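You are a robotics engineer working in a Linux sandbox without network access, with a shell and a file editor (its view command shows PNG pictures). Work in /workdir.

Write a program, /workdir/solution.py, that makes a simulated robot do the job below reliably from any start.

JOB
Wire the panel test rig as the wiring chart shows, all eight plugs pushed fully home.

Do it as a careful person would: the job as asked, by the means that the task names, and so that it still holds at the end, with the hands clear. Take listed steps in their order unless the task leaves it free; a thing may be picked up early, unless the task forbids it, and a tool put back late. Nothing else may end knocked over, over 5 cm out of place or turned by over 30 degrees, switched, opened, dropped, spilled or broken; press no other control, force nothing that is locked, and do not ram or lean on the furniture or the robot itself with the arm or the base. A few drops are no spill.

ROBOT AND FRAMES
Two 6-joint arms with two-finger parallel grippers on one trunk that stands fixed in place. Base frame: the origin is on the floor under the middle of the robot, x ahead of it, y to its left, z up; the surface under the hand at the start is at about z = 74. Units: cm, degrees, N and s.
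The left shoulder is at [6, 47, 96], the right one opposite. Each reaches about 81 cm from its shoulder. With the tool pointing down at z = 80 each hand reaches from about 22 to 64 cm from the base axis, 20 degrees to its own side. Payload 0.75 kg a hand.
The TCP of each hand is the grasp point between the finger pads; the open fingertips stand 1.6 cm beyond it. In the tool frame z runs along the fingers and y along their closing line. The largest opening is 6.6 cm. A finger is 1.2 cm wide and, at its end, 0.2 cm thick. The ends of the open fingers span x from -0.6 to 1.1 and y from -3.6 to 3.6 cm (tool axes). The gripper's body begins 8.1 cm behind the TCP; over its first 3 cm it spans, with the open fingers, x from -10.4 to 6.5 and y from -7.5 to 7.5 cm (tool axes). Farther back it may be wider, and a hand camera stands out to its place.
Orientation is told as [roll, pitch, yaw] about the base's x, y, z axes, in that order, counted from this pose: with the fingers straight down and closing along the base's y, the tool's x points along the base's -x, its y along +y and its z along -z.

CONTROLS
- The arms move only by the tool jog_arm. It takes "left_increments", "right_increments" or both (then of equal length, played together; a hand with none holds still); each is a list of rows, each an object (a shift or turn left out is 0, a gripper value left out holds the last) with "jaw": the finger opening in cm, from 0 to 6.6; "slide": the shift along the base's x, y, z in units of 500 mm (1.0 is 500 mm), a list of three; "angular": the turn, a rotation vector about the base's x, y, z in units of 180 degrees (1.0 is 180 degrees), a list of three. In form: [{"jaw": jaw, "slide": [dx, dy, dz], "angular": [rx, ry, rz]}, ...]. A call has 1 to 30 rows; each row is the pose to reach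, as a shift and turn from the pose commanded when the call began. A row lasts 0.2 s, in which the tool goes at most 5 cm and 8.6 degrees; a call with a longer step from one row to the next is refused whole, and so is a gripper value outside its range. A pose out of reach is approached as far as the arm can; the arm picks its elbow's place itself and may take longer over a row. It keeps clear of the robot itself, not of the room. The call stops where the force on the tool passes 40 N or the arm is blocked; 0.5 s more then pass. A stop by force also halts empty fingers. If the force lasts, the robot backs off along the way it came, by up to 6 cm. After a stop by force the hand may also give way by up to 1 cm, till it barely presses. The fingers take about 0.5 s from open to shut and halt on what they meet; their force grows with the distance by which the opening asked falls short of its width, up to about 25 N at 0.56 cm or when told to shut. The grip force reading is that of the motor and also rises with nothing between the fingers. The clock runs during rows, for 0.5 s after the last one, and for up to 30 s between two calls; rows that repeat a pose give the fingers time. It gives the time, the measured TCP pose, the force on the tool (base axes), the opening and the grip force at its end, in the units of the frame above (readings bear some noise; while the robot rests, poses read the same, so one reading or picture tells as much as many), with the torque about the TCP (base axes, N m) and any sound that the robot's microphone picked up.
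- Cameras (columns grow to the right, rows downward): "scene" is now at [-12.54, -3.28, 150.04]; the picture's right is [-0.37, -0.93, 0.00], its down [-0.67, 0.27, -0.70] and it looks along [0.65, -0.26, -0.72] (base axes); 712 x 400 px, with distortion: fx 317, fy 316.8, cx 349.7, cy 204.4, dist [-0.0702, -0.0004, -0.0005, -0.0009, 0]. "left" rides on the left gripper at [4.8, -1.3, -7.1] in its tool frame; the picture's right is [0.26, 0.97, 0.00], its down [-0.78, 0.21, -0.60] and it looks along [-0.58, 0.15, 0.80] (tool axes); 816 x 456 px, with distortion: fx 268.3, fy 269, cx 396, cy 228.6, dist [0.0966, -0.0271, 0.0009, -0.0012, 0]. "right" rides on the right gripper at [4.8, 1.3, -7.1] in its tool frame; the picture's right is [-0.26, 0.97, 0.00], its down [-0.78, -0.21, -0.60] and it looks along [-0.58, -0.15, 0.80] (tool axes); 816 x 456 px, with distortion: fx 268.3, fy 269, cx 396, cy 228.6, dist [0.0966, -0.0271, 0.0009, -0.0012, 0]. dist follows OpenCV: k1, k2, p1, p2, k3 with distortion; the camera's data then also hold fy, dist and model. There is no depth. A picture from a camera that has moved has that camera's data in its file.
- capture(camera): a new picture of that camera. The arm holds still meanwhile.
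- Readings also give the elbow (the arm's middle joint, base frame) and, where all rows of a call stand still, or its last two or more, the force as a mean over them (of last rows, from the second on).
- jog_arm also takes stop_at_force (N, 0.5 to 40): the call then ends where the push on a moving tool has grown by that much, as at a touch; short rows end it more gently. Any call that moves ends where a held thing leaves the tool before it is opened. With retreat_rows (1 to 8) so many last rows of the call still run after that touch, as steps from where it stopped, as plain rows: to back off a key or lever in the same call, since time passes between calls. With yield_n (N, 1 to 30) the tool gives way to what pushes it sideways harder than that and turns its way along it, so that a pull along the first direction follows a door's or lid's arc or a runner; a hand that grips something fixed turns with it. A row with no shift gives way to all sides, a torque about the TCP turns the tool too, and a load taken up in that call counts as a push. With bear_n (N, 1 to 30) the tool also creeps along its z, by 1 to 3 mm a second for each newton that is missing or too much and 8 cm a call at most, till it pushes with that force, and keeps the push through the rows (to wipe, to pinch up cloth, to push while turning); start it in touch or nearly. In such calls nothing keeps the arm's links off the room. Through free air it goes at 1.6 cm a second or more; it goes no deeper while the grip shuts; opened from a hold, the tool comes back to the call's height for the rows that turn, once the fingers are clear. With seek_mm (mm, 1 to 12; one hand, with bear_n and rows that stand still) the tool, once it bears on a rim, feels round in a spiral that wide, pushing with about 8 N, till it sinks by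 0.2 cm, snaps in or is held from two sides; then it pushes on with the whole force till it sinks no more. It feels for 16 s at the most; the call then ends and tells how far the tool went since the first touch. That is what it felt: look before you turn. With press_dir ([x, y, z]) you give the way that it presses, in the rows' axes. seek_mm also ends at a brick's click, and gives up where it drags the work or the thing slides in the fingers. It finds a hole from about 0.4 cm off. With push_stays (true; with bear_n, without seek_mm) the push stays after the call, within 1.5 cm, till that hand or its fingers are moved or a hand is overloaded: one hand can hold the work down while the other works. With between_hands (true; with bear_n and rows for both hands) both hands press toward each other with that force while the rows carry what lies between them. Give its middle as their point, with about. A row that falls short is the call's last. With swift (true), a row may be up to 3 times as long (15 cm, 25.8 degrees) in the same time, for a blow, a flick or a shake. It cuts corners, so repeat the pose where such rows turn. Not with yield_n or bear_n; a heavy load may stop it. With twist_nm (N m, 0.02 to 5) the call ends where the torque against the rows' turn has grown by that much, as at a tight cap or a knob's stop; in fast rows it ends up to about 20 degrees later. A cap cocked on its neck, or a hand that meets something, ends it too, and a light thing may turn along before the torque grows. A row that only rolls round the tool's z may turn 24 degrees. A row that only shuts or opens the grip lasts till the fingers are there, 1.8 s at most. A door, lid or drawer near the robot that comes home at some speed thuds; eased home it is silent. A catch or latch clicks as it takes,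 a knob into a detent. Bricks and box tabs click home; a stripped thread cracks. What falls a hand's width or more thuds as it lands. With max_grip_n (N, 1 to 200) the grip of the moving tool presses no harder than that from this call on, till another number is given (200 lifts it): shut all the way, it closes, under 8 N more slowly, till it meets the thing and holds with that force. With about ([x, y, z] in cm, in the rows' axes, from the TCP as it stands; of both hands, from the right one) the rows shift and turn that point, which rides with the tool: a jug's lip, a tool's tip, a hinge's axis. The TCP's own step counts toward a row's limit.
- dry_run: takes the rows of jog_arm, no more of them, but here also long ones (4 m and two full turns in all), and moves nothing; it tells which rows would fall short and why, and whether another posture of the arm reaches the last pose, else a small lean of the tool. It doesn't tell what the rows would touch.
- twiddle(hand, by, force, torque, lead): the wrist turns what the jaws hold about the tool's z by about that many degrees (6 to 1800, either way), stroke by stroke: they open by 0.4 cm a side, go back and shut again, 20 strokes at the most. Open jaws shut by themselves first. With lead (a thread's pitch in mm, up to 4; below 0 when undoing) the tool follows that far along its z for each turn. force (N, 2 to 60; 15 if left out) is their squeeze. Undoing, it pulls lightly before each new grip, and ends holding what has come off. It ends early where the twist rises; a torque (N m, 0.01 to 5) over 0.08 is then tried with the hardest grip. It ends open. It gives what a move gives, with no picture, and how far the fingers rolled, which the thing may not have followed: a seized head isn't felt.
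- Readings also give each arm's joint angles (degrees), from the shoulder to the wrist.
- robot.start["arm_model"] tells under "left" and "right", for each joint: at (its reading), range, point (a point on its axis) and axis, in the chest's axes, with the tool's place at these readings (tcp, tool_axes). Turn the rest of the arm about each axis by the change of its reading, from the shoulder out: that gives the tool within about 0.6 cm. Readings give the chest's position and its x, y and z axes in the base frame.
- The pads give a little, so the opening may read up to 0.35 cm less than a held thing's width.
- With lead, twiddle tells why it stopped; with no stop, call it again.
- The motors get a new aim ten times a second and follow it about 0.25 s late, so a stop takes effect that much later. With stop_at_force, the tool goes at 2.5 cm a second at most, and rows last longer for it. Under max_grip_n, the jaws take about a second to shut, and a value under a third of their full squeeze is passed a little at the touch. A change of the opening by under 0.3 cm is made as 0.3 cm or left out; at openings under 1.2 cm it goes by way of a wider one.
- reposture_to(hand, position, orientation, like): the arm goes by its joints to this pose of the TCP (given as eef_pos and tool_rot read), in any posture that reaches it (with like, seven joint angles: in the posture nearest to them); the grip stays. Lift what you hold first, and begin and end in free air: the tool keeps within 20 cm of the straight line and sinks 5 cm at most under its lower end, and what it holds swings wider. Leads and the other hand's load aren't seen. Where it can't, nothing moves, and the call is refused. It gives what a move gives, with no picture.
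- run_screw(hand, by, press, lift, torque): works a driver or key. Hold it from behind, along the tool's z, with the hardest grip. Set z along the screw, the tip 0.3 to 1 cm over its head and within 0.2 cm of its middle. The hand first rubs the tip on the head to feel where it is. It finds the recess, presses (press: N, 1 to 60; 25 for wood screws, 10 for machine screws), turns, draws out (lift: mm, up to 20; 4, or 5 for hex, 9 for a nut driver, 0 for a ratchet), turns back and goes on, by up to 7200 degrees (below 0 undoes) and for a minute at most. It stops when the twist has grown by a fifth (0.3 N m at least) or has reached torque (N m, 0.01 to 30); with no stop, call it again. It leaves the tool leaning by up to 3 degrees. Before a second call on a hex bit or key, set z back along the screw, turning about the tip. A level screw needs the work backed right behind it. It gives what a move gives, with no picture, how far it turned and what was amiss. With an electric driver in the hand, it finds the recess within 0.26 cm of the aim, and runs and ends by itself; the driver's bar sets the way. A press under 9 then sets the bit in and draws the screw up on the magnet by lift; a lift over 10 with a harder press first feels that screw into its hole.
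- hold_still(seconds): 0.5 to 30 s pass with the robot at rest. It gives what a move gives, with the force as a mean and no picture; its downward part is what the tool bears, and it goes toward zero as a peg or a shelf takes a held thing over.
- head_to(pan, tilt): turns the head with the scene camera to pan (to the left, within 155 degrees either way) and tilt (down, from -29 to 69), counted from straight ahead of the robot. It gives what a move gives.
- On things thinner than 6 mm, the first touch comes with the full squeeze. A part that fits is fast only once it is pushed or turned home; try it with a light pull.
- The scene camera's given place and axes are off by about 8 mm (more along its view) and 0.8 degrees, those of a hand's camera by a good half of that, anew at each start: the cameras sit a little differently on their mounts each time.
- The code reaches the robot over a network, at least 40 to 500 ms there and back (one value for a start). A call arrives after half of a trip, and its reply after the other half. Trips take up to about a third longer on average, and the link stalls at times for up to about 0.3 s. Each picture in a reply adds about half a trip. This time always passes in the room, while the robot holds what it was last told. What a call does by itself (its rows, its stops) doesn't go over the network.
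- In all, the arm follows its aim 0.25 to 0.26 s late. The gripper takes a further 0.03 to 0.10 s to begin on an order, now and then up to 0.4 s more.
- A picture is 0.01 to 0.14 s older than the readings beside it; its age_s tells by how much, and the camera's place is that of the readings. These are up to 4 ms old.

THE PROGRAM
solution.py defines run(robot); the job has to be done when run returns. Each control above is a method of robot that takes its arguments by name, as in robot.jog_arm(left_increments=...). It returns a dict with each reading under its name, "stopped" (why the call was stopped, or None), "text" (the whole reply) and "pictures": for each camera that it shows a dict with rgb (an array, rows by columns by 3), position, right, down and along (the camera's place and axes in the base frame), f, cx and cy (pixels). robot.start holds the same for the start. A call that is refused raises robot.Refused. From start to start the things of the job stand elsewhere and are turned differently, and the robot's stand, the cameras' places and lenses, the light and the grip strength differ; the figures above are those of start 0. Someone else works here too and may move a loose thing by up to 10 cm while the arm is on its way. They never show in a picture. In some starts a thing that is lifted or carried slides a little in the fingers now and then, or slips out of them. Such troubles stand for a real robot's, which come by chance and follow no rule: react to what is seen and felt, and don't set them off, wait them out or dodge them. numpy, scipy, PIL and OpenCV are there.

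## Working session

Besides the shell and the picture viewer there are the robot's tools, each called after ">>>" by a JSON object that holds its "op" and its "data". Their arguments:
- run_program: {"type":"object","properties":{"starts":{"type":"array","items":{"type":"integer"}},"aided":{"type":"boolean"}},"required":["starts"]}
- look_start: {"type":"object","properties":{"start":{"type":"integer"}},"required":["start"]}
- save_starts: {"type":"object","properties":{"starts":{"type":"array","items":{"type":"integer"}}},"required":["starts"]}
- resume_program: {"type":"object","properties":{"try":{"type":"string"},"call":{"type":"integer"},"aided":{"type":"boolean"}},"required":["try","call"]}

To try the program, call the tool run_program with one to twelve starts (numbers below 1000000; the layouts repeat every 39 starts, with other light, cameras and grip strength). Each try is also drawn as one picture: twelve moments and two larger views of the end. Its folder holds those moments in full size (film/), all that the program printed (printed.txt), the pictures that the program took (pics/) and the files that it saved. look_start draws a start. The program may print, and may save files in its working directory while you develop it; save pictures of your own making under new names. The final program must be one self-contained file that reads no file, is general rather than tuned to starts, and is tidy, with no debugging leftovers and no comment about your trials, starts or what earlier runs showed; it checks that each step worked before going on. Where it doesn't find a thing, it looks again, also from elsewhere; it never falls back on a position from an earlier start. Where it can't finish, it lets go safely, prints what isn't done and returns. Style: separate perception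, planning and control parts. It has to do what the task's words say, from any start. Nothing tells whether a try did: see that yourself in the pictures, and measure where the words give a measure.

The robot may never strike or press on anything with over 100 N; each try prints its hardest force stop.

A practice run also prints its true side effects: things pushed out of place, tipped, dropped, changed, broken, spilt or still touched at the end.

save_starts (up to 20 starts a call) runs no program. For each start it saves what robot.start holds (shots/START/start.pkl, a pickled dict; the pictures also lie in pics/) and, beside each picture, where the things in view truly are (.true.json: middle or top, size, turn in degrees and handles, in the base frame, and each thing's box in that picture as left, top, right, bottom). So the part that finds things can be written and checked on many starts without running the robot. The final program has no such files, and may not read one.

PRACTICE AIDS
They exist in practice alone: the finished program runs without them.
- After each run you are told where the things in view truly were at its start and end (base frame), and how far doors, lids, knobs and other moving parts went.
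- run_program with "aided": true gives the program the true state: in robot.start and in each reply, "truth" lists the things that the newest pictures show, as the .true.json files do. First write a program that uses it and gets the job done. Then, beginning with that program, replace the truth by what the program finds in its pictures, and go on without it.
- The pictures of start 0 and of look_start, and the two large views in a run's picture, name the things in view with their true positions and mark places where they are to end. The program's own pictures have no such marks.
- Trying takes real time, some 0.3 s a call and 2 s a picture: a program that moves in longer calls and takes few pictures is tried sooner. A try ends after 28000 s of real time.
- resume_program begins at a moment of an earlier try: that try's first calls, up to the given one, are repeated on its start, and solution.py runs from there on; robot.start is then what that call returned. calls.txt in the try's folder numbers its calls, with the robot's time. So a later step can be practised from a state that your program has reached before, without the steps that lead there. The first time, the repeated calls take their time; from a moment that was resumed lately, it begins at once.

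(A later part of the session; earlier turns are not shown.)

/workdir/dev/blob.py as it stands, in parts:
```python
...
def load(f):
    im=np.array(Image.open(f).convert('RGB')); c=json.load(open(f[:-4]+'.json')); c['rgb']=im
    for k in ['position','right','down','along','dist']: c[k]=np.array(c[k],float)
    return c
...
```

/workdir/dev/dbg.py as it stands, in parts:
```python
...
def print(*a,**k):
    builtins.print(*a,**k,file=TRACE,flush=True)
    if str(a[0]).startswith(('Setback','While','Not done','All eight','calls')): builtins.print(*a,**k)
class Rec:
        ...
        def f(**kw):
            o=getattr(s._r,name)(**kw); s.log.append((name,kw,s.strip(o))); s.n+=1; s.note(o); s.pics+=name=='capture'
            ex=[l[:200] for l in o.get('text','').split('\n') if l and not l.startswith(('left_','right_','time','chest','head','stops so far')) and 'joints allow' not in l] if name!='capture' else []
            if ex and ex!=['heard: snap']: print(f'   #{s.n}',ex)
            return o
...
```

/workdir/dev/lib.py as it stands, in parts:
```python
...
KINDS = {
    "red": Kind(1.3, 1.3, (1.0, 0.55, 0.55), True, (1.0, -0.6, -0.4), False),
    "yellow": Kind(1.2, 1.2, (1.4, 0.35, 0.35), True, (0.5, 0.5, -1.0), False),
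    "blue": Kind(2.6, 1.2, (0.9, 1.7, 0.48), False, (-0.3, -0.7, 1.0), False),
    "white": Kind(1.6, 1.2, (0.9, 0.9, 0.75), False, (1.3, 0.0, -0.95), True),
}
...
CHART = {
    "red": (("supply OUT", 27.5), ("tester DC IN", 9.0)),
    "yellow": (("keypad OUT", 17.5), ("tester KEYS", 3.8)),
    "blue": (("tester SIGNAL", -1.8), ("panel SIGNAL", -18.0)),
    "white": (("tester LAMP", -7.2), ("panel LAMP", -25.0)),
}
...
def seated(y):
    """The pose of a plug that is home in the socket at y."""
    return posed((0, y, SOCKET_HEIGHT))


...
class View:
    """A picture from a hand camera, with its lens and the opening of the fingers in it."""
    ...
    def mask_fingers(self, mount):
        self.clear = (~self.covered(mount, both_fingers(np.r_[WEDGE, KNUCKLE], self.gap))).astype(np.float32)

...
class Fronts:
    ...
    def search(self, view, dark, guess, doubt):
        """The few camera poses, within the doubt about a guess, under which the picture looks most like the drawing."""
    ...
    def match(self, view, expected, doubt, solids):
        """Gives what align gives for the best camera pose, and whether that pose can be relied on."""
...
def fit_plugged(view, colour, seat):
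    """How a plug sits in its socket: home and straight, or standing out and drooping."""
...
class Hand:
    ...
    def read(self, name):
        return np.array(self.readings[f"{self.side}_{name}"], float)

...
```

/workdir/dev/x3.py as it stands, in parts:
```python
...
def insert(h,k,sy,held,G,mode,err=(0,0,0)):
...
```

```bash
cd /workdir && cat > dev/t39.py <<'E'
import sys,glob,re,os,pickle,collections; sys.path.insert(0,'dev')
from lib import *
from PIL import Image
np.set_printoptions(suppress=True,precision=2,linewidth=200)
runs=[d for d in sorted(glob.glob('runs/02[1-5]_*')+glob.glob('runs/03[1-9]*')) if os.path.exists(d+'/trace.txt')]
held=[];gaps=collections.defaultdict(list)
for d in runs:
    L=open(d+'/trace.txt').read().split('\n')
    for i,l in enumerate(L):
        if 'heldfit' in l:
            g=re.search(r'like (\S+) ink (\S+)',L[i-1]); held.append((float(g[1]),float(g[2]),'NOT' in L[i-1],d))
        if 'inspect' in l:
            g=re.search(r'inspect (\w+) \((\S+) (\S+) .* q(\S+) TRUE (.*)',l)
            if not g: continue
            T=[[float(a) for a in t] for t in re.findall(r'\((\S+) (\S+) (\S+)\|(\S+) (\S+)\)',g[5])]
            t=[t for t in T if abs(t[1]-float(g[3]))<.5 and t[2]>2.5]
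            if t: gaps[g[1]].append((float(g[2]),t[0][0]+1.4-(.22 if g[1]=='yellow' else 0),float(g[4])))
print(len(held),[h for h in held if h[2] or h[0]<.93])
for k,v in gaps.items():
    v=np.array(v); print(k,len(v),'est pct',np.percentile(v[:,0],[0,1,5,50,95,100]),'low',v[v[:,0]<-.09][:,:2].tolist())
E
python3 dev/t39.py
cat > dev/t40.py <<'E'
import sys,glob,re,os,pickle,collections; sys.path.insert(0,'dev')
from lib import *
from PIL import Image
from multiprocessing import Pool
np.set_printoptions(suppress=True,precision=2,linewidth=200)
runs=[d for d in sorted(glob.glob('runs/02[1-5]_*')+glob.glob('runs/031*')) if os.path.exists(d+'/views.pkl') and os.path.exists(d+'/trace.txt')]
def one(d):
    out=[]
    L=pickle.load(open(d+'/log.pkl','rb')); V=pickle.load(open(d+'/views.pkl','rb'))
    files=[f for f in sorted(glob.glob(f'{d}/pics/*.png'),key=lambda f:int(f.split('/')[-1].split('_')[0])) if '/000_' not in f]
    first={}; cur=None
    for l in open(d+'/trace.txt'):
        g=re.match(r'MOVE (\w+) .* end (\d)',l)
        if g: cur=(g[1],int(g[2]))
        g=re.search(r'#(\d+) took',l)
        if g and cur: first.setdefault(cur,int(g[1])); cur=None
    for i,n,s,pose,gap,m in V:
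        if i<5 or pose[2,3]>22 or gap<2.7: continue
        p=dict(L[n][2]['pictures'][s]); v=None
        for k,ends in CHART.items():
            for e,(_,y) in enumerate(ends):
                if n<first.get((k,e),0) and abs(pose[1,3]-y)<7 and pose[0,3]>-20:
                    if v is None:
                        p['rgb']=np.array(Image.open(files[i-1]).convert('RGB')); v=View(p,gap); v.mask_fingers(m); v.pose=pose
                    P,q=fit_plugged(v,k,seated(y)); out.append((k,q,P[0,3],d,i))
    return out
with Pool(4) as P: R=sum(P.map(one,runs),[])
for k in KINDS:
    r=[x for x in R if x[0]==k]; print(k,len(r),np.percentile([x[1] for x in r],[5,50,90,97,100]),[(round(x[1],2),round(x[2],2),x[3][5:],x[4]) for x in r if x[1]>.55][:8])
E
python3 dev/t40.py
```

```text
281 [(0.884, 1.8, False, 'runs/024_start82'), (0.84, 1.1, False, 'runs/024_start82'), (0.708, 1.5, True, 'runs/024_start82'), (0.91, 1.6, False, 'runs/024_start82'), (0.925, 1.5, False, 'runs/024_start82'), (0.427, 1.5, True, 'runs/031_start142'), (0.793, 3.2, True, 'runs/031_start142')]
red 131 est pct [-0.58 -0.05 -0.03  0.01  0.04  0.04] low [[-0.58, -0.6299999999999999]]
white 99 est pct [-0.29 -0.08 -0.03  0.01  0.05  0.06] low [[-0.29, -0.2200000000000002]]
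blue 133 est pct [-0.2  -0.13 -0.06  0.01  0.06  0.07] low [[-0.12, -0.2200000000000002], [-0.14, -0.040000000000000036], [-0.2, -0.3400000000000001]]
yellow 129 est pct [-0.55 -0.02  0.    0.01  0.03  0.04] low [[-0.55, -0.6800000000000002]]
red 93 [0.   0.1  0.19 0.26 0.38] []
yellow 247 [0.   0.06 0.14 0.18 0.26] []
blue 130 [0.1  0.17 0.21 0.23 0.29] []
white 96 [0.   0.27 0.33 0.39 0.43] []
```

```bash
cd /workdir && wc -l dev/src/* && cat dev/src/10_head.py dev/src/20_model.py
```

```text
   91 dev/src/10_head.py
  136 dev/src/20_model.py
  272 dev/src/30_view.py
  102 dev/src/32_plugs.py
  102 dev/src/34_board.py
  121 dev/src/40_arm.py
  180 dev/src/45_plan.py
  181 dev/src/50_hand.py
  290 dev/src/55_job.py
 1475 total
"""Wires the panel test rig: four leads, eight plugs, each pushed home.

Lengths are in cm.  All work is planned in the rig's frame: the origin is on the board, in
the plane of the four box fronts and in the middle of the rig; x points into the boxes, y to
the left, z up.  A plug's frame has its origin at the front of the body, x along the tip.
"""
import itertools
from collections import Counter, namedtuple
from contextlib import contextmanager
from functools import partial

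import cv2
import numpy as np
from scipy.spatial.transform import Rotation


# ======================================================================================
# Geometry
# ======================================================================================

def turn(vector):
    """The rotation matrix of a rotation vector in radians."""
    return cv2.Rodrigues(np.asarray(vector, float))[0]


def frame(rotation=np.eye(3), place=(0, 0, 0)):
    pose = np.eye(4)
    pose[:3, :3], pose[:3, 3] = rotation, place
    return pose


def posed(place=(0, 0, 0), roll=0.0, pitch=0.0, yaw=0.0):
    """A pose from a place and turns about the fixed x, y and z axes, in degrees."""
    return frame(Rotation.from_euler("xyz", [roll, pitch, yaw], degrees=True).as_matrix(), place)


def inverse(pose):
    return frame(pose[:3, :3].T, -pose[:3, :3].T @ pose[:3, 3])


def carried(pose, points):
    return np.asarray(points) @ pose[:3, :3].T + pose[:3, 3]


def shifted(pose, shift):
    return frame(pose[:3, :3], pose[:3, 3] + shift)


def nudged(pose, step):
    """The pose turned about its own origin by step[:3] and shifted by step[3:]."""
    return frame(turn(step[:3]) @ pose[:3, :3], pose[:3, 3] + step[3:])


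def offset(pose, origin):
    """The step that nudges origin onto pose."""
    spin = Rotation.from_matrix(pose[:3, :3] @ origin[:3, :3].T).as_rotvec()
    return np.r_[spin, pose[:3, 3] - origin[:3, 3]]


def apart(pose, other):
    return np.linalg.norm(pose[:3, 3] - other[:3, 3])


def hinge(axis, point, angle):
    rotation = turn(axis * angle)
    return frame(rotation, point - rotation @ point)


def heading(pose):
    """Where the pose's x axis points, in degrees about z."""
    return np.degrees(np.arctan2(pose[1, 0], pose[0, 0]))


def spread(degrees, lengths):
    """The covariance of a pose step from its standard deviations."""
    return np.diag(np.r_[np.radians(degrees) * np.ones(3), np.asarray(lengths) * np.ones(3)] ** 2)


def disc(size):
    return cv2.getStructuringElement(cv2.MORPH_ELLIPSE, (int(size) | 1,) * 2)


def blurred(image, sigma):
    return cv2.GaussianBlur(image, (0, 0), sigma)


def sampled(image, pixels, border=0.0):
    """The image's values at an array of pixel places (rows by columns by 2)."""
    return cv2.remap(image, pixels.astype(np.float32), None, cv2.INTER_LINEAR, borderValue=border)


# ======================================================================================
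# The equipment
# ======================================================================================

# Body width and height; the tip's length, width and height; whether the tip is round; the mix of
# red, green and blue in which the plug stands out most; whether the tip stands out in it as well.
Kind = namedtuple("Kind", "width height tip round mix pale")
KINDS = {
    "red": Kind(1.3, 1.3, (1.0, 0.55, 0.55), True, (1.0, -0.6, -0.4), False),
    "yellow": Kind(1.2, 1.2, (1.4, 0.35, 0.35), True, (0.5, 0.5, -1.0), False),
    "blue": Kind(2.6, 1.2, (0.9, 1.7, 0.48), False, (-0.3, -0.7, 1.0), False),
    "white": Kind(1.6, 1.2, (0.9, 0.9, 0.75), False, (1.3, 0.0, -0.95), True),
}
BODY_LENGTH, BODY_ROUNDING = 2.8, 0.3
SLEEVE_LENGTH, SLEEVE_RADII = 1.0, (0.37, 0.255)
MIDDLE = posed((-BODY_LENGTH / 2, 0, 0))

# The wiring chart: the two sockets that each lead joins, with their y, the left one first.
CHART = {
    "red": (("supply OUT", 27.5), ("tester DC IN", 9.0)),
    "yellow": (("keypad OUT", 17.5), ("tester KEYS", 3.8)),
    "blue": (("tester SIGNAL", -1.8), ("panel SIGNAL", -18.0)),
    "white": (("tester LAMP", -7.2), ("panel LAMP", -25.0)),
}
SOCKET_HEIGHT = 3.2
SOCKET_SIZES = {"red": (0.66, 0.66), "yellow": (0.44, 0.44), "blue": (1.9, 0.6), "white": (1.04, 0.84)}
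BOX_HEIGHT = 7.6

# The print on the box fronts: text, y of its middle, z of its foot, height of its letters.
LABELS = (
    ("12 V SUPPLY", 27.5, 6.41, 0.69), ("OUT", 27.5, 4.45, 0.943),
    ("KEYPAD", 17.5, 5.89, 0.816), ("OUT", 17.5, 4.44, 0.943),
    ("PANEL TESTER", 1.0, 6.47, 0.572), ("DC IN", 8.98, 4.45, 0.943), ("KEYS", 3.8, 4.45, 0.943),
    ("SIGNAL", -1.8, 4.565, 0.708), ("LAMP", -7.2, 4.445, 0.943),
    ("TEST PANEL", -21.49, 5.955, 0.698), ("SIGNAL", -18.0, 4.555, 0.708), ("LAMP", -25.0, 4.435, 0.943),
)

# Its bold sans-serif letters, 50 units high: the advance, then the outlines.
FONT = {
    " ": (20.2,),
    "1": (40.4, "17,50 5,42 5,35 17,42 17,8 5,8 5,1 37,1 37,8 26,8 26,50"),
    "2": (40.4, "10,49 5,44 4,38 12,37 16,43 23,43 27,37 23,30 6,14 3,7 3,1 37,1 37,8 14,8 17,14 33,28 36,38 "
                "33,47 25,51 16,51"),
    "A": (52.5, "19,50 1,1 11,1 15,14 35,14 39,1 49,1 31,50", "25,43 32,21 18,21"),
    "C": (52.5, "21,51 11,48 5,40 2,28 3,15 8,7 15,2 26,0 34,1 42,5 49,14 41,17 34,9 27,8 20,9 15,14 12,21 12,33 "
                "17,40 24,43 33,43 40,35 48,38 44,45 38,49 31,51"),
    "D": (52.5, "4,50 4,1 29,1 40,6 45,13 48,21 48,32 44,41 39,46 30,50",
          "14,43 25,43 34,38 38,27 35,14 27,8 14,8"),
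    "E": (48.5, "4,50 4,1 45,1 45,9 14,9 14,22 41,22 41,30 14,30 14,43 43,43 43,50"),
    "G": (56.5, "15,49 7,44 2,33 2,20 6,9 14,3 24,0 37,1 51,7 51,27 29,27 29,19 42,19 42,12 27,7 17,11 12,26 "
                "17,40 28,44 35,42 41,36 50,39 43,47 35,51 25,51"),
    "I": (20.2, "4,50 4,1 14,1 14,50"),
    "K": (52.5, "49,50 37,50 14,28 14,50 4,50 4,1 14,1 14,19 20,24 39,1 51,1 27,30"),
    "L": (44.4, "4,50 4,1 41,1 41,9 14,9 14,50"),
    "M": (60.5, "4,50 4,1 13,1 13,40 25,1 33,1 45,40 45,1 54,1 54,50 41,50 29,13 18,50"),
    "N": (52.5, "4,50 4,1 13,1 13,39 34,1 47,1 47,50 38,50 38,12 16,50"),
    "O": (56.5, "17,50 8,45 4,36 2,25 4,14 10,5 19,1 30,0 39,2 46,7 51,16 53,27 50,38 44,46 37,50 27,51",
          "23,43 33,43 41,36 42,21 36,9 22,8 14,16 12,30 16,39"),
    "P": (48.5, "4,50 4,1 14,1 14,18 33,19 41,24 45,34 42,45 31,50", "14,43 29,43 35,38 34,30 29,26 14,26"),
    "R": (52.5, "3,50 3,1 13,1 13,21 26,20 38,1 49,1 36,22 44,28 47,36 43,46 34,50",
          "13,43 31,43 36,39 36,33 32,28 13,28"),
    "S": (48.5, "14,50 8,48 4,43 4,32 11,25 31,20 35,15 32,9 25,8 16,9 11,15 1,13 7,4 14,1 26,0 35,2 42,7 45,16 "
                "42,23 36,28 16,32 13,38 19,44 28,43 33,38 43,39 38,48 30,51"),
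    "T": (44.4, "0,50 0,43 16,43 16,1 26,1 26,43 42,43 42,50"),
    "U": (52.5, "47,50 37,50 37,16 33,9 26,8 18,9 14,15 14,50 4,50 4,14 10,4 18,1 29,0 37,2 44,7 47,16"),
    "V": (48.5, "0,50 18,1 29,1 47,50 36,50 23,9 10,50"),
    "Y": (48.5, "45,50 34,50 23,29 11,50 0,50 18,21 18,1 28,1 28,21"),
}
KERNING = {"PA": -5.4, "LY": -6.7, "L ": -1.3}

# One finger in the tool frame, with y counted outward from half the opening: the corners of
# its wedge (the first three are its tip), and the round knuckle above it.
WEDGE = np.array([[-0.2, 0, 1.56], [0.776, 0, 1.585], [0.754, 0.166, 1.662],
                  [-2.576, 0.67, -5.04], [2.631, 0.574, -4.498], [1.86, 2.527, -3.686]])
KNUCKLE = np.array([[1.66 + 1.03 * np.cos(a), y, -4.94 + 1.03 * np.sin(a)]
                    for a in np.linspace(0, 2 * np.pi, 12, endpoint=False) for y in (2.1, 2.7)]
                   + [[x, y, -7.0] for x in (-2.6, 2.0) for y in (0.8, 2.7)])
FINGERTIP = np.array([0.29, 0.0, 1.6])
FINGERS_DOWN = frame(np.diag([-1.0, 1.0, -1.0]))
WIDE_OPEN = 6.6
SIDES = {"left": 1, "right": -1}
WRIST = 20.0                        # behind the TCP
PLATE_FRONT = 18.0                  # of the plate that the arms stand on, in the base frame


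def nominal_mount(side):
    """The hand camera in the tool frame, as drawn."""
    sign = SIDES[side]
    along = np.array([-0.577, 0.153 * sign, 0.802])
    right = np.array([0.256 * sign, 0.967, 0.0])
    left_vectors, _, right_vectors = np.linalg.svd(np.stack([right, np.cross(along, right), along], 1))
    return frame(left_vectors @ right_vectors, [4.8, -1.3 * sign, -7.1])


def both_fingers(points, gap):
    return [(points + [0, gap / 2, 0]) * [1, sign, 1] for sign in (1, -1)]


HAND = np.concatenate(both_fingers(np.r_[WEDGE, (WEDGE[:3] + WEDGE[3:]) / 2, KNUCKLE], 3.0)
                      + [list(itertools.product((-10.4, 6.5), (-7.5, 7.5), (-8.1, -11.1)))])
HAND_BACK = np.array([[3, -5.5, -8], [3, 5.5, -8], [3, 0, -15.5]])


def plug_parts(colour):
    """Point clouds whose convex hulls are a plug's body, cable sleeve and tip."""
    kind = KINDS[colour]
    count = np.arange(400) + 0.5
    rise, spin = 1 - count / 200, count * 2.39996
    ball = np.c_[np.sqrt(1 - rise ** 2) * np.cos(spin), np.sqrt(1 - rise ** 2) * np.sin(spin), rise]
    core = np.array([BODY_LENGTH, kind.width, kind.height]) / 2 - BODY_ROUNDING - 0.01
    body = np.sign(ball) * core + ball * BODY_ROUNDING - [BODY_LENGTH / 2, 0, 0]
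    angles = np.linspace(0, 2 * np.pi, 32, endpoint=False)
    ring = np.c_[0 * angles, np.cos(angles), np.sin(angles)]
    sleeve = np.r_[ring * SLEEVE_RADII[0] - [BODY_LENGTH, 0, 0],
                   ring * SLEEVE_RADII[1] - [BODY_LENGTH + SLEEVE_LENGTH, 0, 0]]
    tip = np.array(list(itertools.product((0, 1), (-0.5, 0.5), (-0.5, 0.5)))) * kind.tip
    return body, sleeve, tip


PARTS = {colour: plug_parts(colour) for colour in KINDS}


def solids_of(plugs):
    return [carried(pose, part) for colour, pose in plugs for part in PARTS[colour]]


def lying(colour, x, y, yaw=0.0):
    """The pose of a plug that lies flat on the board."""
    return posed((x, y, KINDS[colour].height / 2), yaw=yaw)


def seated(y):
    """The pose of a plug that is home in the socket at y."""
    return posed((0, y, SOCKET_HEIGHT))
```

```bash
cd /workdir && cat dev/src/55_job.py
```

```text
class Job:
    """Looks, plans one move, carries it out and checks it, till every socket holds its plug."""

    CARRY = 7.0               # the height above the board of a plug on its way
    HOME = 0.2                # the widest gap between a plug and its box that counts as home
    HOLDING_FORCE = 22.0      # N, with which the free hand presses the rig down
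    MOST_PUSHES = 4           # on one plug
    MOST_MOVES = 18           # with one lead
    MOST_SETBACKS = 8         # with one lead

    def __init__(self, robot):
        readings, fronts = dict(robot.start), Fronts()
        self.search_about = posed((50, -12, 75))  # the bench before the robot
        self.stances = itertools.cycle(((35, 93, -20), (37, 89, -28), (40, 95, -20)))  # x, z and pitch for the search
        self.calibration = Calibration({side: Arm(robot.start, side) for side in SIDES}, self.search_about)
        self.hands = {side: Hand(robot, side, readings, self.calibration, fronts) for side in SIDES}
        self.planner = Planner(self.calibration)
        self.rig_known = self.rig_slides = False
        self.last_survey = Survey()
        self.plugged = {}            # by colour and end: the move that filled the socket, with the plug as it sits
        self.pushes_due = Counter()  # for those sockets whose plugs have not been heard to snap in
        self.checked = set()         # the sockets that were looked at after the last move
        self.moves, self.setbacks = Counter(), Counter()

    @property
    def in_sockets(self):
        return [(move.colour, move.plug) for move in self.plugged.values()]

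    def open_ends(self, colour):
        return [end for end in (0, 1) if (colour, end) not in self.plugged]

    def is_home(self, colour, end):
        socket = colour, end
        return socket in self.plugged and self.pushes_due[socket] <= 0 and -self.plugged[socket].plug[0, 3] < self.HOME

    # ---- Looking ---------------------------------------------------------------------

    def find_rig(self):
        """Locates the rig, and measures each camera's seat and each arm's errors against it."""
        self.calibration.start_over(self.search_about)
        x, z, pitch = next(self.stances)
        self.hands["left"].follow([posed((36, 24, 98), pitch=-20) @ FINGERS_DOWN], jaw=WIDE_OPEN)
        for side, places, yaw in (("right", (-10, -24), 0), ("left", (7, 17), -15)):
            hand, views = self.hands[side], []
            for y in places:
                hand.follow([posed((x, y, z), pitch=pitch, yaw=yaw) @ FINGERS_DOWN], jaw=WIDE_OPEN)
                views.append((hand.picture(), hand.tool, hand.joints))
            self.calibration.mounts[side] = fit_mount([view for view, _, _ in views], side)
            for view, tool, joints in views + views[:1]:
                if not view.located:
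                    view.mask_fingers(hand.mount)
                    hand.locate(view, tool, joints, self.in_sockets)
            if not any(view.located for view, _, _ in views):
                raise RigMoved(f"the {side} camera does not find the rig")
            self.park(hand)
        self.rig_known, self.search_about = True, self.calibration.rig

    def park(self, hand, x=-20.0, aside=20.0):
        """Takes a hand up to its own side, from where it overlooks the board."""
        y = SIDES[hand.side] * aside - self.calibration.rig[1, 3]
        target = posed((x, y, 31), pitch=-7, yaw=-8 * SIDES[hand.side]) @ FINGERS_DOWN
        if apart(target, hand.fingers) > 2:
            hand.move(target, jaw=WIDE_OPEN)

    def survey(self, colours):
        """Looks over the board till the loose plugs of these colours are all found."""
        survey = self.last_survey = Survey()
        for x, aside in ((-20, 20), (-14, 12), (-27, 16), (-18, 32)):
            for hand in self.hands.values():
                self.park(hand, x, aside)
                survey.add(BoardMap(hand.look(self.in_sockets), self.in_sockets))
                self.park(hand)
            if all(len(survey.loose(colour)) >= len(self.open_ends(colour)) for colour in colours):
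                break
        return survey

    def look_at_held(self, hand, move):
        """Looks at the socket and at how the plug now sits between the fingers."""
        view = hand.look(self.in_sockets + [(move.colour, hand.fingers @ hand.held)])
        pose, quality = fit_held(view, hand.mount, move.colour, hand.held)
        hand.held = pose if quality > 0.5 else hand.held
        slip = offset(grip_pose(move.lean) @ hand.held @ MIDDLE, MIDDLE)
        if quality < 0.5 or np.linalg.norm(slip[:3]) > np.radians(18) or np.linalg.norm(slip[3:]) > 0.95:
            raise Setback(f"the {move.colour} plug has slid in the fingers")

    def inspect(self, move):
        """Looks at a plug in its socket and notes how it sits, or that it has come out."""
        hand, socket = self.hands[move.side], (move.colour, move.end)
        self.checked.add(socket)
        for away in ((-2.5, 0, 7), (-5, 0, 9)):
            hand.move(shifted(move.goal @ grip_pose(move.lean), away))
            view = hand.look(self.in_sockets)
            pose, quality = fit_plugged(view, move.colour, move.goal)
            if view.located and quality > 0.7 and pose[0, 3] < self.HOME:
                self.plugged[socket] = move._replace(plug=pose)
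                return
        self.park(hand)
        if len(self.survey([]).loose(move.colour)) > len(self.open_ends(move.colour)):
            del self.plugged[socket]

    # ---- One move --------------------------------------------------------------------

    def take(self, hand, move):
        """Looks closely at a plug and picks it off the board."""
        hand.move(move.plug @ hover_pose(move.lean), jaw=WIDE_OPEN)
        board = BoardMap(hand.look(self.in_sockets), self.in_sockets)
        plug = board.plug_near(move.colour, (move.plug @ MIDDLE)[:3, 3])
        if not plug:
            raise Setback(f"the {move.colour} plug is not where it was")
        self.grasp(hand, move._replace(plug=lying(move.colour, *plug.pose[:2, 3], heading(plug.pose))))

    def grasp(self, hand, move):
        target, hand.snapped = move.plug @ grip_pose(move.lean), False
        for height, pace in ((2.0, 2.0), (0.6, 1.0)):
            hand.move(shifted(target, [0, 0, height]), jaw=KINDS[move.colour].width + 2.0, pace=pace)
        hand.settle(target, pace=0.6)
        hand.grip(0)
        self.check_grip(hand, move.colour)
        hand.held = between_fingers(inverse(hand.fingers) @ move.plug)

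    @staticmethod
    def check_grip(hand, colour):
        if not -0.3 < hand.gap - KINDS[colour].width < 0.1:
            raise Setback(f"the fingers do not hold the {colour} plug")

    def carry(self, hand, colour, goal):
        """Draws the plug's tip back from any cable, lifts it over the other leads and brings it down to a goal."""
        start = hand.fingers @ hand.held @ posed((-1.5, 0, 1.5))
        way = [shifted(pose, [0, 0, self.CARRY - pose[2, 3]]) for pose in (start, goal)]
        hand.move(*(pose @ inverse(hand.held) for pose in (start, *way, goal)), pace=2.5)
        self.check_grip(hand, colour)

    def lay_down(self, hand, colour, goal):
        self.carry(hand, colour, shifted(goal, [0, 0, 1.5]))
        hand.move(shifted(goal, [0, 0, 0.1]) @ inverse(hand.held), pace=0.7)
        self.let_go(hand, KINDS[colour].width + 2.0)

    @staticmethod
    def let_go(hand, jaw):
        hand.grip(jaw)
        hand.move(shifted(hand.fingers, [-0.7, 0, 3]), shifted(hand.fingers, [-2.5, 0, 7]), pace=2.0)

    @contextmanager
    def holding_rig(self, move):
        """Once the rig has given way to a push, the free hand presses it down while a plug goes in."""
        hand = next(hand for side, hand in self.hands.items() if side != move.side)
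        spot = self.planner.foothold(hand.side, move.goal, self.last_survey) if self.rig_slides else None
        try:
            if spot is not None:
                hand.move(shifted(spot, [0, 0, 10]), shifted(spot, [0, 0, 2]), jaw=0)
                hand.move(shifted(spot, [0, 0, 0.5]), pace=0.7)
                hand.bear_down(self.HOLDING_FORCE)
            yield
        finally:
            if spot is not None:
                self.clear(hand)

    def push_home(self, hand, move, tip):
        """Presses a held plug toward its seat; if the fingers get there, lets go of it and tells so."""
        short, socket = hand.press(move.goal @ inverse(hand.held), tip), (move.colour, move.end)
        self.rig_slides |= short < -0.25 or (short < -0.1 and not hand.snapped)
        if socket not in self.plugged:
            if not hand.snapped and short > 0.1:
                return False
            self.pushes_due[socket] = self.MOST_PUSHES
        self.plugged[socket] = move._replace(plug=shifted(move.goal, [0 if hand.snapped else -0.4, 0, 0]))
        self.let_go(hand, KINDS[move.colour].width + 1.5)
        self.pushes_due[socket] = 0 if hand.snapped else self.pushes_due[socket] - 1
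        return True

    def plug_in(self, hand, move):
        """Lines a held plug up with its socket and pushes it in, if need be more than once."""
        tip = KINDS[move.colour].tip[0]

        def short_by(distance):
            return shifted(move.goal, [-distance, 0, 0]) @ inverse(hand.held)

        with self.holding_rig(move):
            for _ in range(self.MOST_PUSHES):
                hand.run_up(short_by(tip + 1.2))
                self.look_at_held(hand, move)
                hand.run_up(short_by(tip + 0.7))
                for distance in (0.35, 0.1, -0.2):
                    hand.move(short_by(tip + distance), pace=0.2)
                if self.push_home(hand, move, tip):
                    return
                hand.draw_back(2.0)
                self.check_grip(hand, move.colour)
        raise Setback(f"the {move.colour} plug does not go into {CHART[move.colour][move.end][0]}")

    def carry_out(self, move):
        """Takes a loose plug to its goal; after a setback it is put back where it lay."""
        hand = self.hands[move.side]
        self.take(hand, move)
        try:
            if move.end is None:
                self.lay_down(hand, move.colour, move.goal)
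            else:
                self.carry(hand, move.colour, shifted(move.goal, [-KINDS[move.colour].tip[0] - 3, 0, 0]))
                self.plug_in(hand, move)
        except Setback:
            if abs(hand.gap - KINDS[move.colour].width) < 0.3 and (move.colour, move.end) not in self.plugged:
                hand.draw_back(2.0)
                self.lay_down(hand, move.colour, move.plug)
            raise

    def push_again(self, move):
        """Takes hold of a plug that stands out of its socket and pushes it home."""
        hand, self.rig_slides = self.hands[move.side], True
        self.survey([])
        with self.holding_rig(move):
            hand.move(shifted(move.plug @ grip_pose(move.lean), [-2.5, 0, 7]), jaw=WIDE_OPEN)
            hand.look(self.in_sockets)
            self.grasp(hand, move)
            self.push_home(hand, move, KINDS[move.colour].tip[0] + 1)

    # ---- The whole -------------------------------------------------------------------

    def next_move(self, colour, ends):
        survey, open_ends = self.survey([colour]), self.open_ends(colour)
        plugs = dict(zip(open_ends, survey.loose(colour, len(open_ends))))
        if len(plugs) < len(open_ends):
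            raise Setback(f"a {colour} plug is not to be seen")
        move = self.planner.next_move(colour, [plugs.get(0), plugs.get(1)], ends, survey)
        if move is None:
            raise Setback(f"the {colour} lead cannot be reached")
        return move

    def advance(self, colour, ends):
        """Makes one move toward having these ends of a lead home."""
        self.moves[colour] += 1
        self.checked.clear()
        half_in = [end for end in ends if (colour, end) in self.plugged and not self.is_home(colour, end)]
        move = self.plugged[colour, half_in[0]] if half_in else self.next_move(colour, ends)
        try:
            (self.push_again if half_in else self.carry_out)(move)
        except Setback:
            self.planner.avoid(move)
            raise
        if move.end is not None:
            self.inspect(move)
        self.park(self.hands[move.side])

    def clear(self, hand):
        """Takes an empty hand up and away from the rig."""
        rise = max(14 - hand.fingers[2, 3], 0)
        hand.follow([shifted(hand.tool, [-0.3 * rise, 0, rise])], pace=2.0)
        self.park(hand)

    def withdraw(self):
        """Opens the fingers and takes both hands clear of the rig."""
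        for hand in self.hands.values():
            try:
                hand.grip(min(hand.gap + 1.5, WIDE_OPEN))
                self.clear(hand)
            except Setback as reason:
                print(f"While clearing the {hand.side} hand: {reason}.")

    def wire(self):
        stages = None
        while sum(self.setbacks.values()) < 3 * self.MOST_SETBACKS:
            colour = None
            try:
                if not self.rig_known:
                    self.find_rig()
                stages = stages or work_order(self.survey(CHART))
                due = [(colour, ends) for colour, ends in stages if not all(self.is_home(colour, end) for end in ends)
                       and self.moves[colour] < self.MOST_MOVES and self.setbacks[colour] < self.MOST_SETBACKS]
                unchecked = [move for socket, move in self.plugged.items() if socket not in self.checked]
                if due:
                    colour, ends = due[0]
                    self.advance(colour, ends)
                elif unchecked:
                    self.inspect(move := unchecked[0])
                    self.park(self.hands[move.side])
                else:
                    break
            except (Setback, np.linalg.LinAlgError) as reason:
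                print(f"Setback: {reason}.")
                self.setbacks[colour] += 1
                self.rig_known &= not isinstance(reason, RigMoved)
                self.withdraw()


def run(robot):
    job = Job(robot)
    job.wire()
    missing = [f"{colour} plug in {name}" for colour, ends in CHART.items() for end, (name, _) in enumerate(ends)
               if not job.is_home(colour, end)]
    print("Not done: " + ", ".join(missing) + "." if missing else "All eight plugs are home.")
```

```bash
cd /workdir && cat dev/src/50_hand.py dev/src/45_plan.py
```

```text
# ======================================================================================
# Control
# ======================================================================================

class Setback(Exception):
    """A step has not gone as planned; the job goes on from a new look at the board."""


class RigMoved(Setback):
    """The box fronts are not where they were."""


class Hand:
    """Moves one hand in the rig's frame and takes its pictures."""

    PLAY = np.radians([0.9, 2.4, 1.5, 0.8, 0.8, 0.8])  # enough of a turn to free each joint from its friction
    STIFFNESS = np.array([80, 90, 150, 60, 130, 20])   # of the joints, in N m per radian
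    PUSH_STEP, HARDEST_PUSH = 2.5, 31.0                # N

    def __init__(self, robot, side, readings, calibration, fronts):
        self.robot, self.side, self.readings = robot, side, readings
        self.calibration, self.fronts = calibration, fronts
        self.arm = calibration.arms[side]
        self.last_look = self.tool
        self.held = None      # the pose of the plug between the fingers, in their frame
        self.snapped = False  # whether that plug has been heard to snap into its socket

    def read(self, name):
        return np.array(self.readings[f"{self.side}_{name}"], float)

    @property
    def tool(self):
        return posed(self.read("eef_pos"), *self.read("tool_rot")) @ FINGERS_DOWN

    @property
    def joints(self):
        return np.radians(self.read("joint angles"))[self.arm.used]

    @property
    def gap(self):
        return float(self.read("finger_gap"))

    @property
    def mount(self):
        return self.calibration.mounts[self.side]

    @property
    def fingers(self):
        return self.calibration.fingers(self.side, self.tool, self.joints)

    def jog(self, steps, jaw=None, **options):
        """Plays pose steps (base axes, each counted from the start of the call)."""
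        rows = [{"angular": (step[:3] / np.pi).tolist(), "slide": (step[3:] / 50).tolist()} for step in steps]
        if jaw is not None:
            rows[0]["jaw"] = jaw
        try:
            reply = self.robot.jog_arm(**{f"{self.side}_increments": rows}, **options)
        except self.robot.Refused as refusal:
            raise Setback(f"a move was refused: {refusal}") from refusal
        self.readings.update(reply)
        self.snapped |= "snap" in str(reply.get("heard"))
        return reply

    def follow(self, tools, jaw=None, pace=3.0):
        """Goes through tool poses (as they are to read) at so many cm a row, easing in and out."""
        corners = np.array([np.zeros(6)] + [offset(tool, self.tool) for tool in tools])
        legs = np.diff(corners, axis=0)
        lengths = np.maximum(np.linalg.norm(legs[:, 3:], axis=1) / pace, np.linalg.norm(legs[:, :3], axis=1) / 0.11)
        way = np.r_[0, np.cumsum(lengths + 1e-6)]
        shares = np.linspace(0, 1, int(np.ceil(way[-1] * 1.25 + 2)))[1:]
        shares = np.r_[shares - 0.25 * np.sin(2 * np.pi * shares) / (2 * np.pi), 1]
        steps = np.stack([np.interp(shares * way[-1], way, column) for column in corners.T], 1)
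        done = np.eye(4)
        for begin in range(0, len(steps), 30):
            part = [nudged(np.eye(4), step) for step in steps[begin:begin + 30]]
            stopped = self.jog([offset(pose, done) for pose in part], jaw)["stopped"]
            if stopped:
                raise Setback(stopped)
            done = part[-1]

    def reading_for(self, fingers):
        tool, margin = self.calibration.reading_for(self.side, fingers, self.joints)
        if margin < 0:
            raise Setback(f"a pose is out of the {self.side} hand's reach")
        return tool

    def move(self, *targets, **options):
        """Takes the fingers through true poses in the rig's frame."""
        self.follow([self.reading_for(target) for target in targets], **options)

    def settle(self, target, **options):
        """Comes to a pose, and again where friction has held a joint back."""
        for _ in range(4):
            self.move(target, **options)
            if apart(self.fingers, target) < 0.5:
                break

    def run_up(self, target):
        """Backs off and comes to a pose along x, so that friction holds each joint the same way every time."""
        tool = self.reading_for(target)
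        joints, _ = self.arm.solve(tool, self.joints)
        back, _ = self.arm.solve(shifted(tool, -2.0 * self.calibration.rig[:3, 0]), joints)
        sweep = np.sign(joints - back) * np.maximum(np.abs(joints - back), self.PLAY)
        self.follow([self.arm.chain(joints - sweep)[0], tool], pace=1.0)

    def grip(self, jaw):
        self.jog([np.zeros(6)] * 2, jaw)

    def spring(self, force):
        """The step of the command with which the soft joints push toward the boxes with this force."""
        _, axes, points = self.arm.chain(self.joints)
        slopes = np.c_[axes, np.cross(axes, self.tool[:3, 3] - points)].T
        return slopes @ (slopes[3:].T @ self.calibration.rig[:3, 0] * force / 100 / self.STIFFNESS)

    def press(self, home, tip):
        """Pushes a plug straight in, ever harder till it snaps in; eases off and tells how far short of home it stays.

        Home is where the fingers then are; tip is how far short of that they stay if the plug misses its socket.
        """
        aim, along = self.reading_for(home), self.calibration.rig[:3, 0]
        load, gained, miss = 0.0, 0.0, offset(aim, self.tool)
        while not self.snapped and load < self.HARDEST_PUSH:
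            short, push = miss[3:] @ along, -self.read("force") @ along
            at_mouth = short > tip - 0.25
            if short < -0.15 or push > self.HARDEST_PUSH or (at_mouth and load > 12):
                break
            steering = np.r_[0.5 * miss[:3], gained * along + 1.5 * at_mouth * (miss[3:] - short * along)]
            step = self.spring(self.PUSH_STEP) + steering
            stopped = self.jog([step / 2, step, step])["stopped"]
            load, miss = load + self.PUSH_STEP, offset(aim, self.tool)
            gained = np.clip(short - miss[3:] @ along, 0, 0.3)
            if stopped:
                load = 0.0
                break
        self.jog([-self.spring(load) * share for share in (0.35, 0.7, 1, 1)])
        self.calibration.doubt_rig(0.1 + max(-miss[3:] @ along, 0))
        return miss[3:] @ along

    def bear_down(self, force):
        """Presses straight down, lightly at first, and stays so till the hand is moved again."""
        for push in (force / 4, force, force):
            stopped = self.jog([np.zeros(6)] * 9, bear_n=push, press_dir=[0, 0, -1], push_stays=True)["stopped"]
            if push == force and not stopped:
                break

    def draw_back(self, distance):
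        """Goes straight away from the boxes; each joint first takes up its play."""
        here = self.arm.chain(self.joints)[0]
        way = self.arm.solve(shifted(here, -distance * self.calibration.rig[:3, 0]), self.joints)[0] - self.joints
        begin = self.joints + 0.7 * self.PLAY * np.sign(way)
        self.jog([offset(self.arm.chain(begin + share * way)[0], here) for share in np.linspace(0, 1, 6)])

    def picture(self):
        """A picture, posed by the arm's readings."""
        view = View(self.robot.capture(camera=self.side)["pictures"][self.side], self.gap)
        view.mask_fingers(self.mount)
        view.pose = self.fingers @ self.mount
        return view

    def look(self, plugs):
        """A picture whose pose is refined by the box fronts; plugs are those that may hide them."""
        view = self.picture()
        for slide, enough in ((0, 0.8), (1.0, 0.6)):
            self.calibration.doubt_rig(slide)
            likeness, ink = self.locate(view, self.tool, self.joints, plugs)
            if likeness > enough or ink < 2:
                return view
        raise RigMoved("the rig is not where it was")

    def locate(self, view, tool, joints, plugs):
        """Matches a view with the box fronts and learns from it; gives the likeness and the ink seen."""
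        self.calibration.age(self.side, apart(tool, self.last_look))
        self.last_look = tool
        expected, _, doubt = self.calibration.expect(self.side, tool, joints)
        camera, covariance, likeness, ink, view.located = self.fronts.match(view, expected, doubt, solids_of(plugs))
        view.pose = camera if view.located else expected
        if view.located:
            self.calibration.learn(self.side, tool, joints, camera, covariance)
        return likeness, ink


# ======================================================================================
# Planning
# ======================================================================================

# One plug taken by one hand to a goal: into the socket at that end of its lead, or (end None) onto the board.
Move = namedtuple("Move", "colour side lean plug goal end")

# One hand with one lean of its tool: what it costs to take and to leave the left and the right plug.
Way = namedtuple("Way", "side lean fixed take leave goals")


def swung(yaw):
    """Turns a plug about the middle of its body."""
    return MIDDLE @ posed(yaw=yaw) @ inverse(MIDDLE)


def grip_pose(lean):
    """The tool in a plug's frame: from above, leaning back by so many degrees, the fingertips below the axis."""
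    tool = posed(pitch=-lean) @ FINGERS_DOWN
    return shifted(tool, np.array([-1.7, 0, -0.3]) - carried(tool, FINGERTIP))


def hover_pose(lean):
    """The tool in a plug's frame for a close look at it."""
    return shifted(grip_pose(lean), [-3, 0, 8.5])


def work_order(survey):
    """The stages of the job: a colour and the ends to plug in.

    Plugs that lie before their sockets go first.  After them comes, each time, the lead
    that is laid over the least of what still has to travel.
    """
    ways = {(colour, end): (plug[1, 3], abs(plug[1, 3] - CHART[colour][end][1]))
            for colour in CHART for end, plug in enumerate(survey.loose(colour))}
    stages = [(colour, (end,)) for (colour, end), (_, way) in ways.items() if way < 8]
    ways = {key: entry for key, entry in ways.items() if entry[1] >= 8}
    left = list(CHART)

    def buried(colour):
        (_, high), (_, low) = CHART[colour]
        return sum(way for (other, _), (y, way) in ways.items() if other != colour and other in left and low < y < high)

    while left:
        left.remove(colour := min(left, key=buried))
        stages.append((colour, (0, 1)))
    return stages


class Planner:
    """Finds the cheapest chain of moves that takes a lead to its sockets, and gives the first of them.

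    A lead that has far to go is walked there, one plug at a time, by whichever hand can reach it.
    """

    LEANS = {20: 0.0, 30: 0.2, 0: 0.3}      # of the tool, with their costs
    ROLLS = {0: 0.0, 15: 0.1, 30: 0.3}      # of a round plug in its socket
    EASY_REACH, FULL_REACH = 54.0, 58.6     # from the shoulder to the wrist
    EASY_SPAN, FULL_SPAN = 21.0, 27.0       # between the two plugs of a lead
    SITES = np.array(list(itertools.product(np.arange(-6.4, -17, -2.5), np.arange(-36, 36.1))))  # for a plug's middle
    YAWS = np.arange(-75, 76, 15)

    def __init__(self, calibration):
        self.calibration = calibration
        self.failures = Counter()
        self.visits = {(colour, end): np.zeros(len(self.SITES)) for colour in CHART for end in (0, 1)}

    def avoid(self, move):
        """Makes a way of holding a plug that has failed less attractive."""
        self.failures[move.colour, move.side, move.lean] += 1

    def effort(self, side, tools):
        """The cost of each true tool pose for one arm; infinite if out of reach or in the way of something."""
        def placed(poses, points):
            return np.einsum("nij,pj->npi", poses[:, :3, :3], points) + poses[:, None, :3, 3]

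        hand, at_base = placed(tools, HAND), self.calibration.rig @ tools
        blocked = ((hand[..., 0] > -0.6) & (hand[..., 2] < BOX_HEIGHT + 0.6)).any(1)
        blocked |= (placed(at_base, HAND_BACK)[..., 0] < PLATE_FRONT + 2.5).any(1)
        wrists = at_base[:, :3, 3] - WRIST * at_base[:, :3, 2]
        reach = np.linalg.norm(wrists - self.calibration.arms[side].points[1], axis=1)
        strain = np.maximum(reach - self.EASY_REACH, 0) / (self.FULL_REACH - self.EASY_REACH)
        return np.where((strain < 1) & ~blocked, 0.6 * strain ** 2, np.inf)

    def clutter(self, survey, width, colour=None):
        """The cost of each site on the board for a thing so wide, from the leads of other colours that lie there."""
        others = np.any([cover for other, cover in survey.covers.items() if other != colour], 0)
        layer = (others + 0.03 * ~survey.shown).astype(np.float32)
        area = cv2.boxFilter(layer, -1, (int(10 * width) + 34, 56), normalize=False) * BoardMap.CELL ** 2
        costs = 0.5 * area[tuple(np.round((self.SITES - BoardMap.CORNER[:2]) / BoardMap.CELL).astype(int).T)]
        for plug in survey.sightings:
            if plug.colour != colour:
                room = [5.5, (width + KINDS[plug.colour].width) / 2 + 1.6]
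                costs[(np.abs(self.SITES - (plug.pose @ MIDDLE)[:2, 3]) < room).all(1)] = np.inf
        return costs + 0.03 * np.abs(self.SITES[:, 0] + 8)

    def pairing(self, colour, places):
        """For each pair of places of the left and the right plug: its cost, and how the cable turns the two.

        They never change sides, since that would twist the cable and tip them over.
        """
        middles = (places @ MIDDLE)[:, :3, 3]
        chords = middles[:, None] - middles[None]
        span, room = np.linalg.norm(chords, axis=2), chords[..., 1] - KINDS[colour].width
        strain = np.maximum(span - self.EASY_SPAN, 0) / (self.FULL_SPAN - self.EASY_SPAN)
        costs = np.where((strain < 1) & (room > 2.2), 0.8 * strain ** 2 + 0.1 * np.maximum(4 - room, 0), np.inf)
        slant, opening = 0.5 * np.degrees(np.arctan2(-chords[..., 0], chords[..., 1])), 1.8 * (span - 9)
        return costs, np.clip([slant + opening, slant - opening], -60, 60)

    def way(self, colour, side, lean, places, yaws, clutter):
        """What it costs to take each plug from each pair of places, and to leave it at each place, with one hold."""
        grip, indices = grip_pose(lean), np.indices(yaws.shape[1:])
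        efforts = np.array([self.effort(side, places @ swung(yaw) @ grip) for yaw in self.YAWS])
        likely = 0.5 * efforts[1:-1] + 0.25 * (np.minimum(efforts[:-2], 3) + np.minimum(efforts[2:], 3))
        likely[:, :2] = np.inf
        fixed = 1 + self.LEANS[lean] + 0.15 * self.failures[colour, side, lean] ** 2
        take = fixed + likely[np.round((yaws - self.YAWS[1]) / 15).astype(int), indices]
        goals, leave = places.copy(), np.full((2, len(places)), np.inf)
        for end in (0, 1):
            leave[end, 4:] = efforts[len(self.YAWS) // 2, 4:] + clutter + 0.15 * self.visits[colour, end] ** 2
            for roll, extra in self.ROLLS.items():
                goal = places[end] @ posed(roll=-roll * SIDES[side])
                effort = self.effort(side, (goal @ grip)[None])[0] + extra
                if effort < leave[end, end] and (KINDS[colour].round or not roll):
                    goals[end], leave[end, end] = goal, effort
        return Way(side, lean, fixed, take, leave, goals)

    def feasible(self, move):
        """Whether the arm's joints allow the poses of a move."""
        grip = grip_pose(move.lean)
        return self.effort(move.side, (move.goal @ grip)[None])[0] < np.inf and all(
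            self.calibration.reading_for(move.side, plug @ tool)[1] > 3
            for plug in (move.plug, move.goal) for tool in (grip, hover_pose(move.lean)))

    def foothold(self, side, socket, survey):
        """The pose in which a hand can press the board down, clear of the leads and of the hand at a socket."""
        away = SIDES[side] * (self.SITES[:, 1] - socket[1, 3])
        tools = np.array([posed((x, y, 0), pitch=-10) @ FINGERS_DOWN @ frame(place=-FINGERTIP) for x, y in self.SITES])
        costs = self.effort(side, tools) + 3 * self.clutter(survey, 1.0) + 0.02 * away
        costs[(away < 21) | (self.SITES[:, 0] > -8)] = np.inf
        return tools[costs.argmin()] if costs.min() < np.inf else None

    def next_move(self, colour, plugs, ends, survey):
        """Plugs are the poses of the left and right plug, None if it is home; ends are those to plug in."""
        sockets = [seated(y) for _, y in CHART[colour]]
        places = np.array(sockets + [lying(colour, *((sockets[0] if plug is None else plug) @ MIDDLE)[:2, 3])
                                     for plug in plugs] + [lying(colour, x, y) for x, y in self.SITES])
        places[2:] = places[2:] @ inverse(MIDDLE)
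        (pairing, yaws), clutter = self.pairing(colour, places), self.clutter(survey, KINDS[colour].width, colour)
        ways = [self.way(colour, side, lean, places, yaws, clutter) for side in SIDES for lean in self.LEANS]

        done = np.ones(pairing.shape, bool)
        for end in ends:
            done &= np.expand_dims(np.arange(len(places)) == end, 1 - end)
        remaining = np.where(done, 0.0, np.inf)
        for _ in range(9):
            after = remaining + pairing
            for way in ways:
                remaining = np.minimum(remaining, way.take[0] + (way.leave[0][:, None] + after).min(0)[None])
                remaining = np.minimum(remaining, way.take[1] + (way.leave[1][None] + after).min(1)[:, None])

        now = [end if plug is None else 2 + end for end, plug in enumerate(plugs)]
        after, options = remaining + pairing, []
        for way, end in itertools.product(ways, (end for end in (0, 1) if plugs[end] is not None)):
            pairs = np.s_[now[0], :] if end else np.s_[:, now[1]]
            costs = way.fixed + self.effort(way.side, (plugs[end] @ grip_pose(way.lean))[None]) + way.leave[end]
            costs += after[pairs]
            costs[4:][np.linalg.norm(self.SITES - (plugs[end] @ MIDDLE)[:2, 3], axis=1) < 2.5] = np.inf
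            options += [(costs[goal], way, end, goal, yaws[end][pairs][goal])
                        for goal in costs.argsort()[:3] if costs[goal] < np.inf]
        for _, way, end, goal, yaw in sorted(options, key=lambda option: option[0]):
            for share in (0,) if goal == end else (0.8, 0.4, 0):
                move = Move(colour, way.side, way.lean, plugs[end], way.goals[goal] @ swung(share * yaw),
                            end if goal == end else None)
                if self.feasible(move):
                    if move.end is None:
                        self.visits[colour, end] += np.linalg.norm(self.SITES - self.SITES[goal - 4], axis=1) < 2.6
                    return move
```

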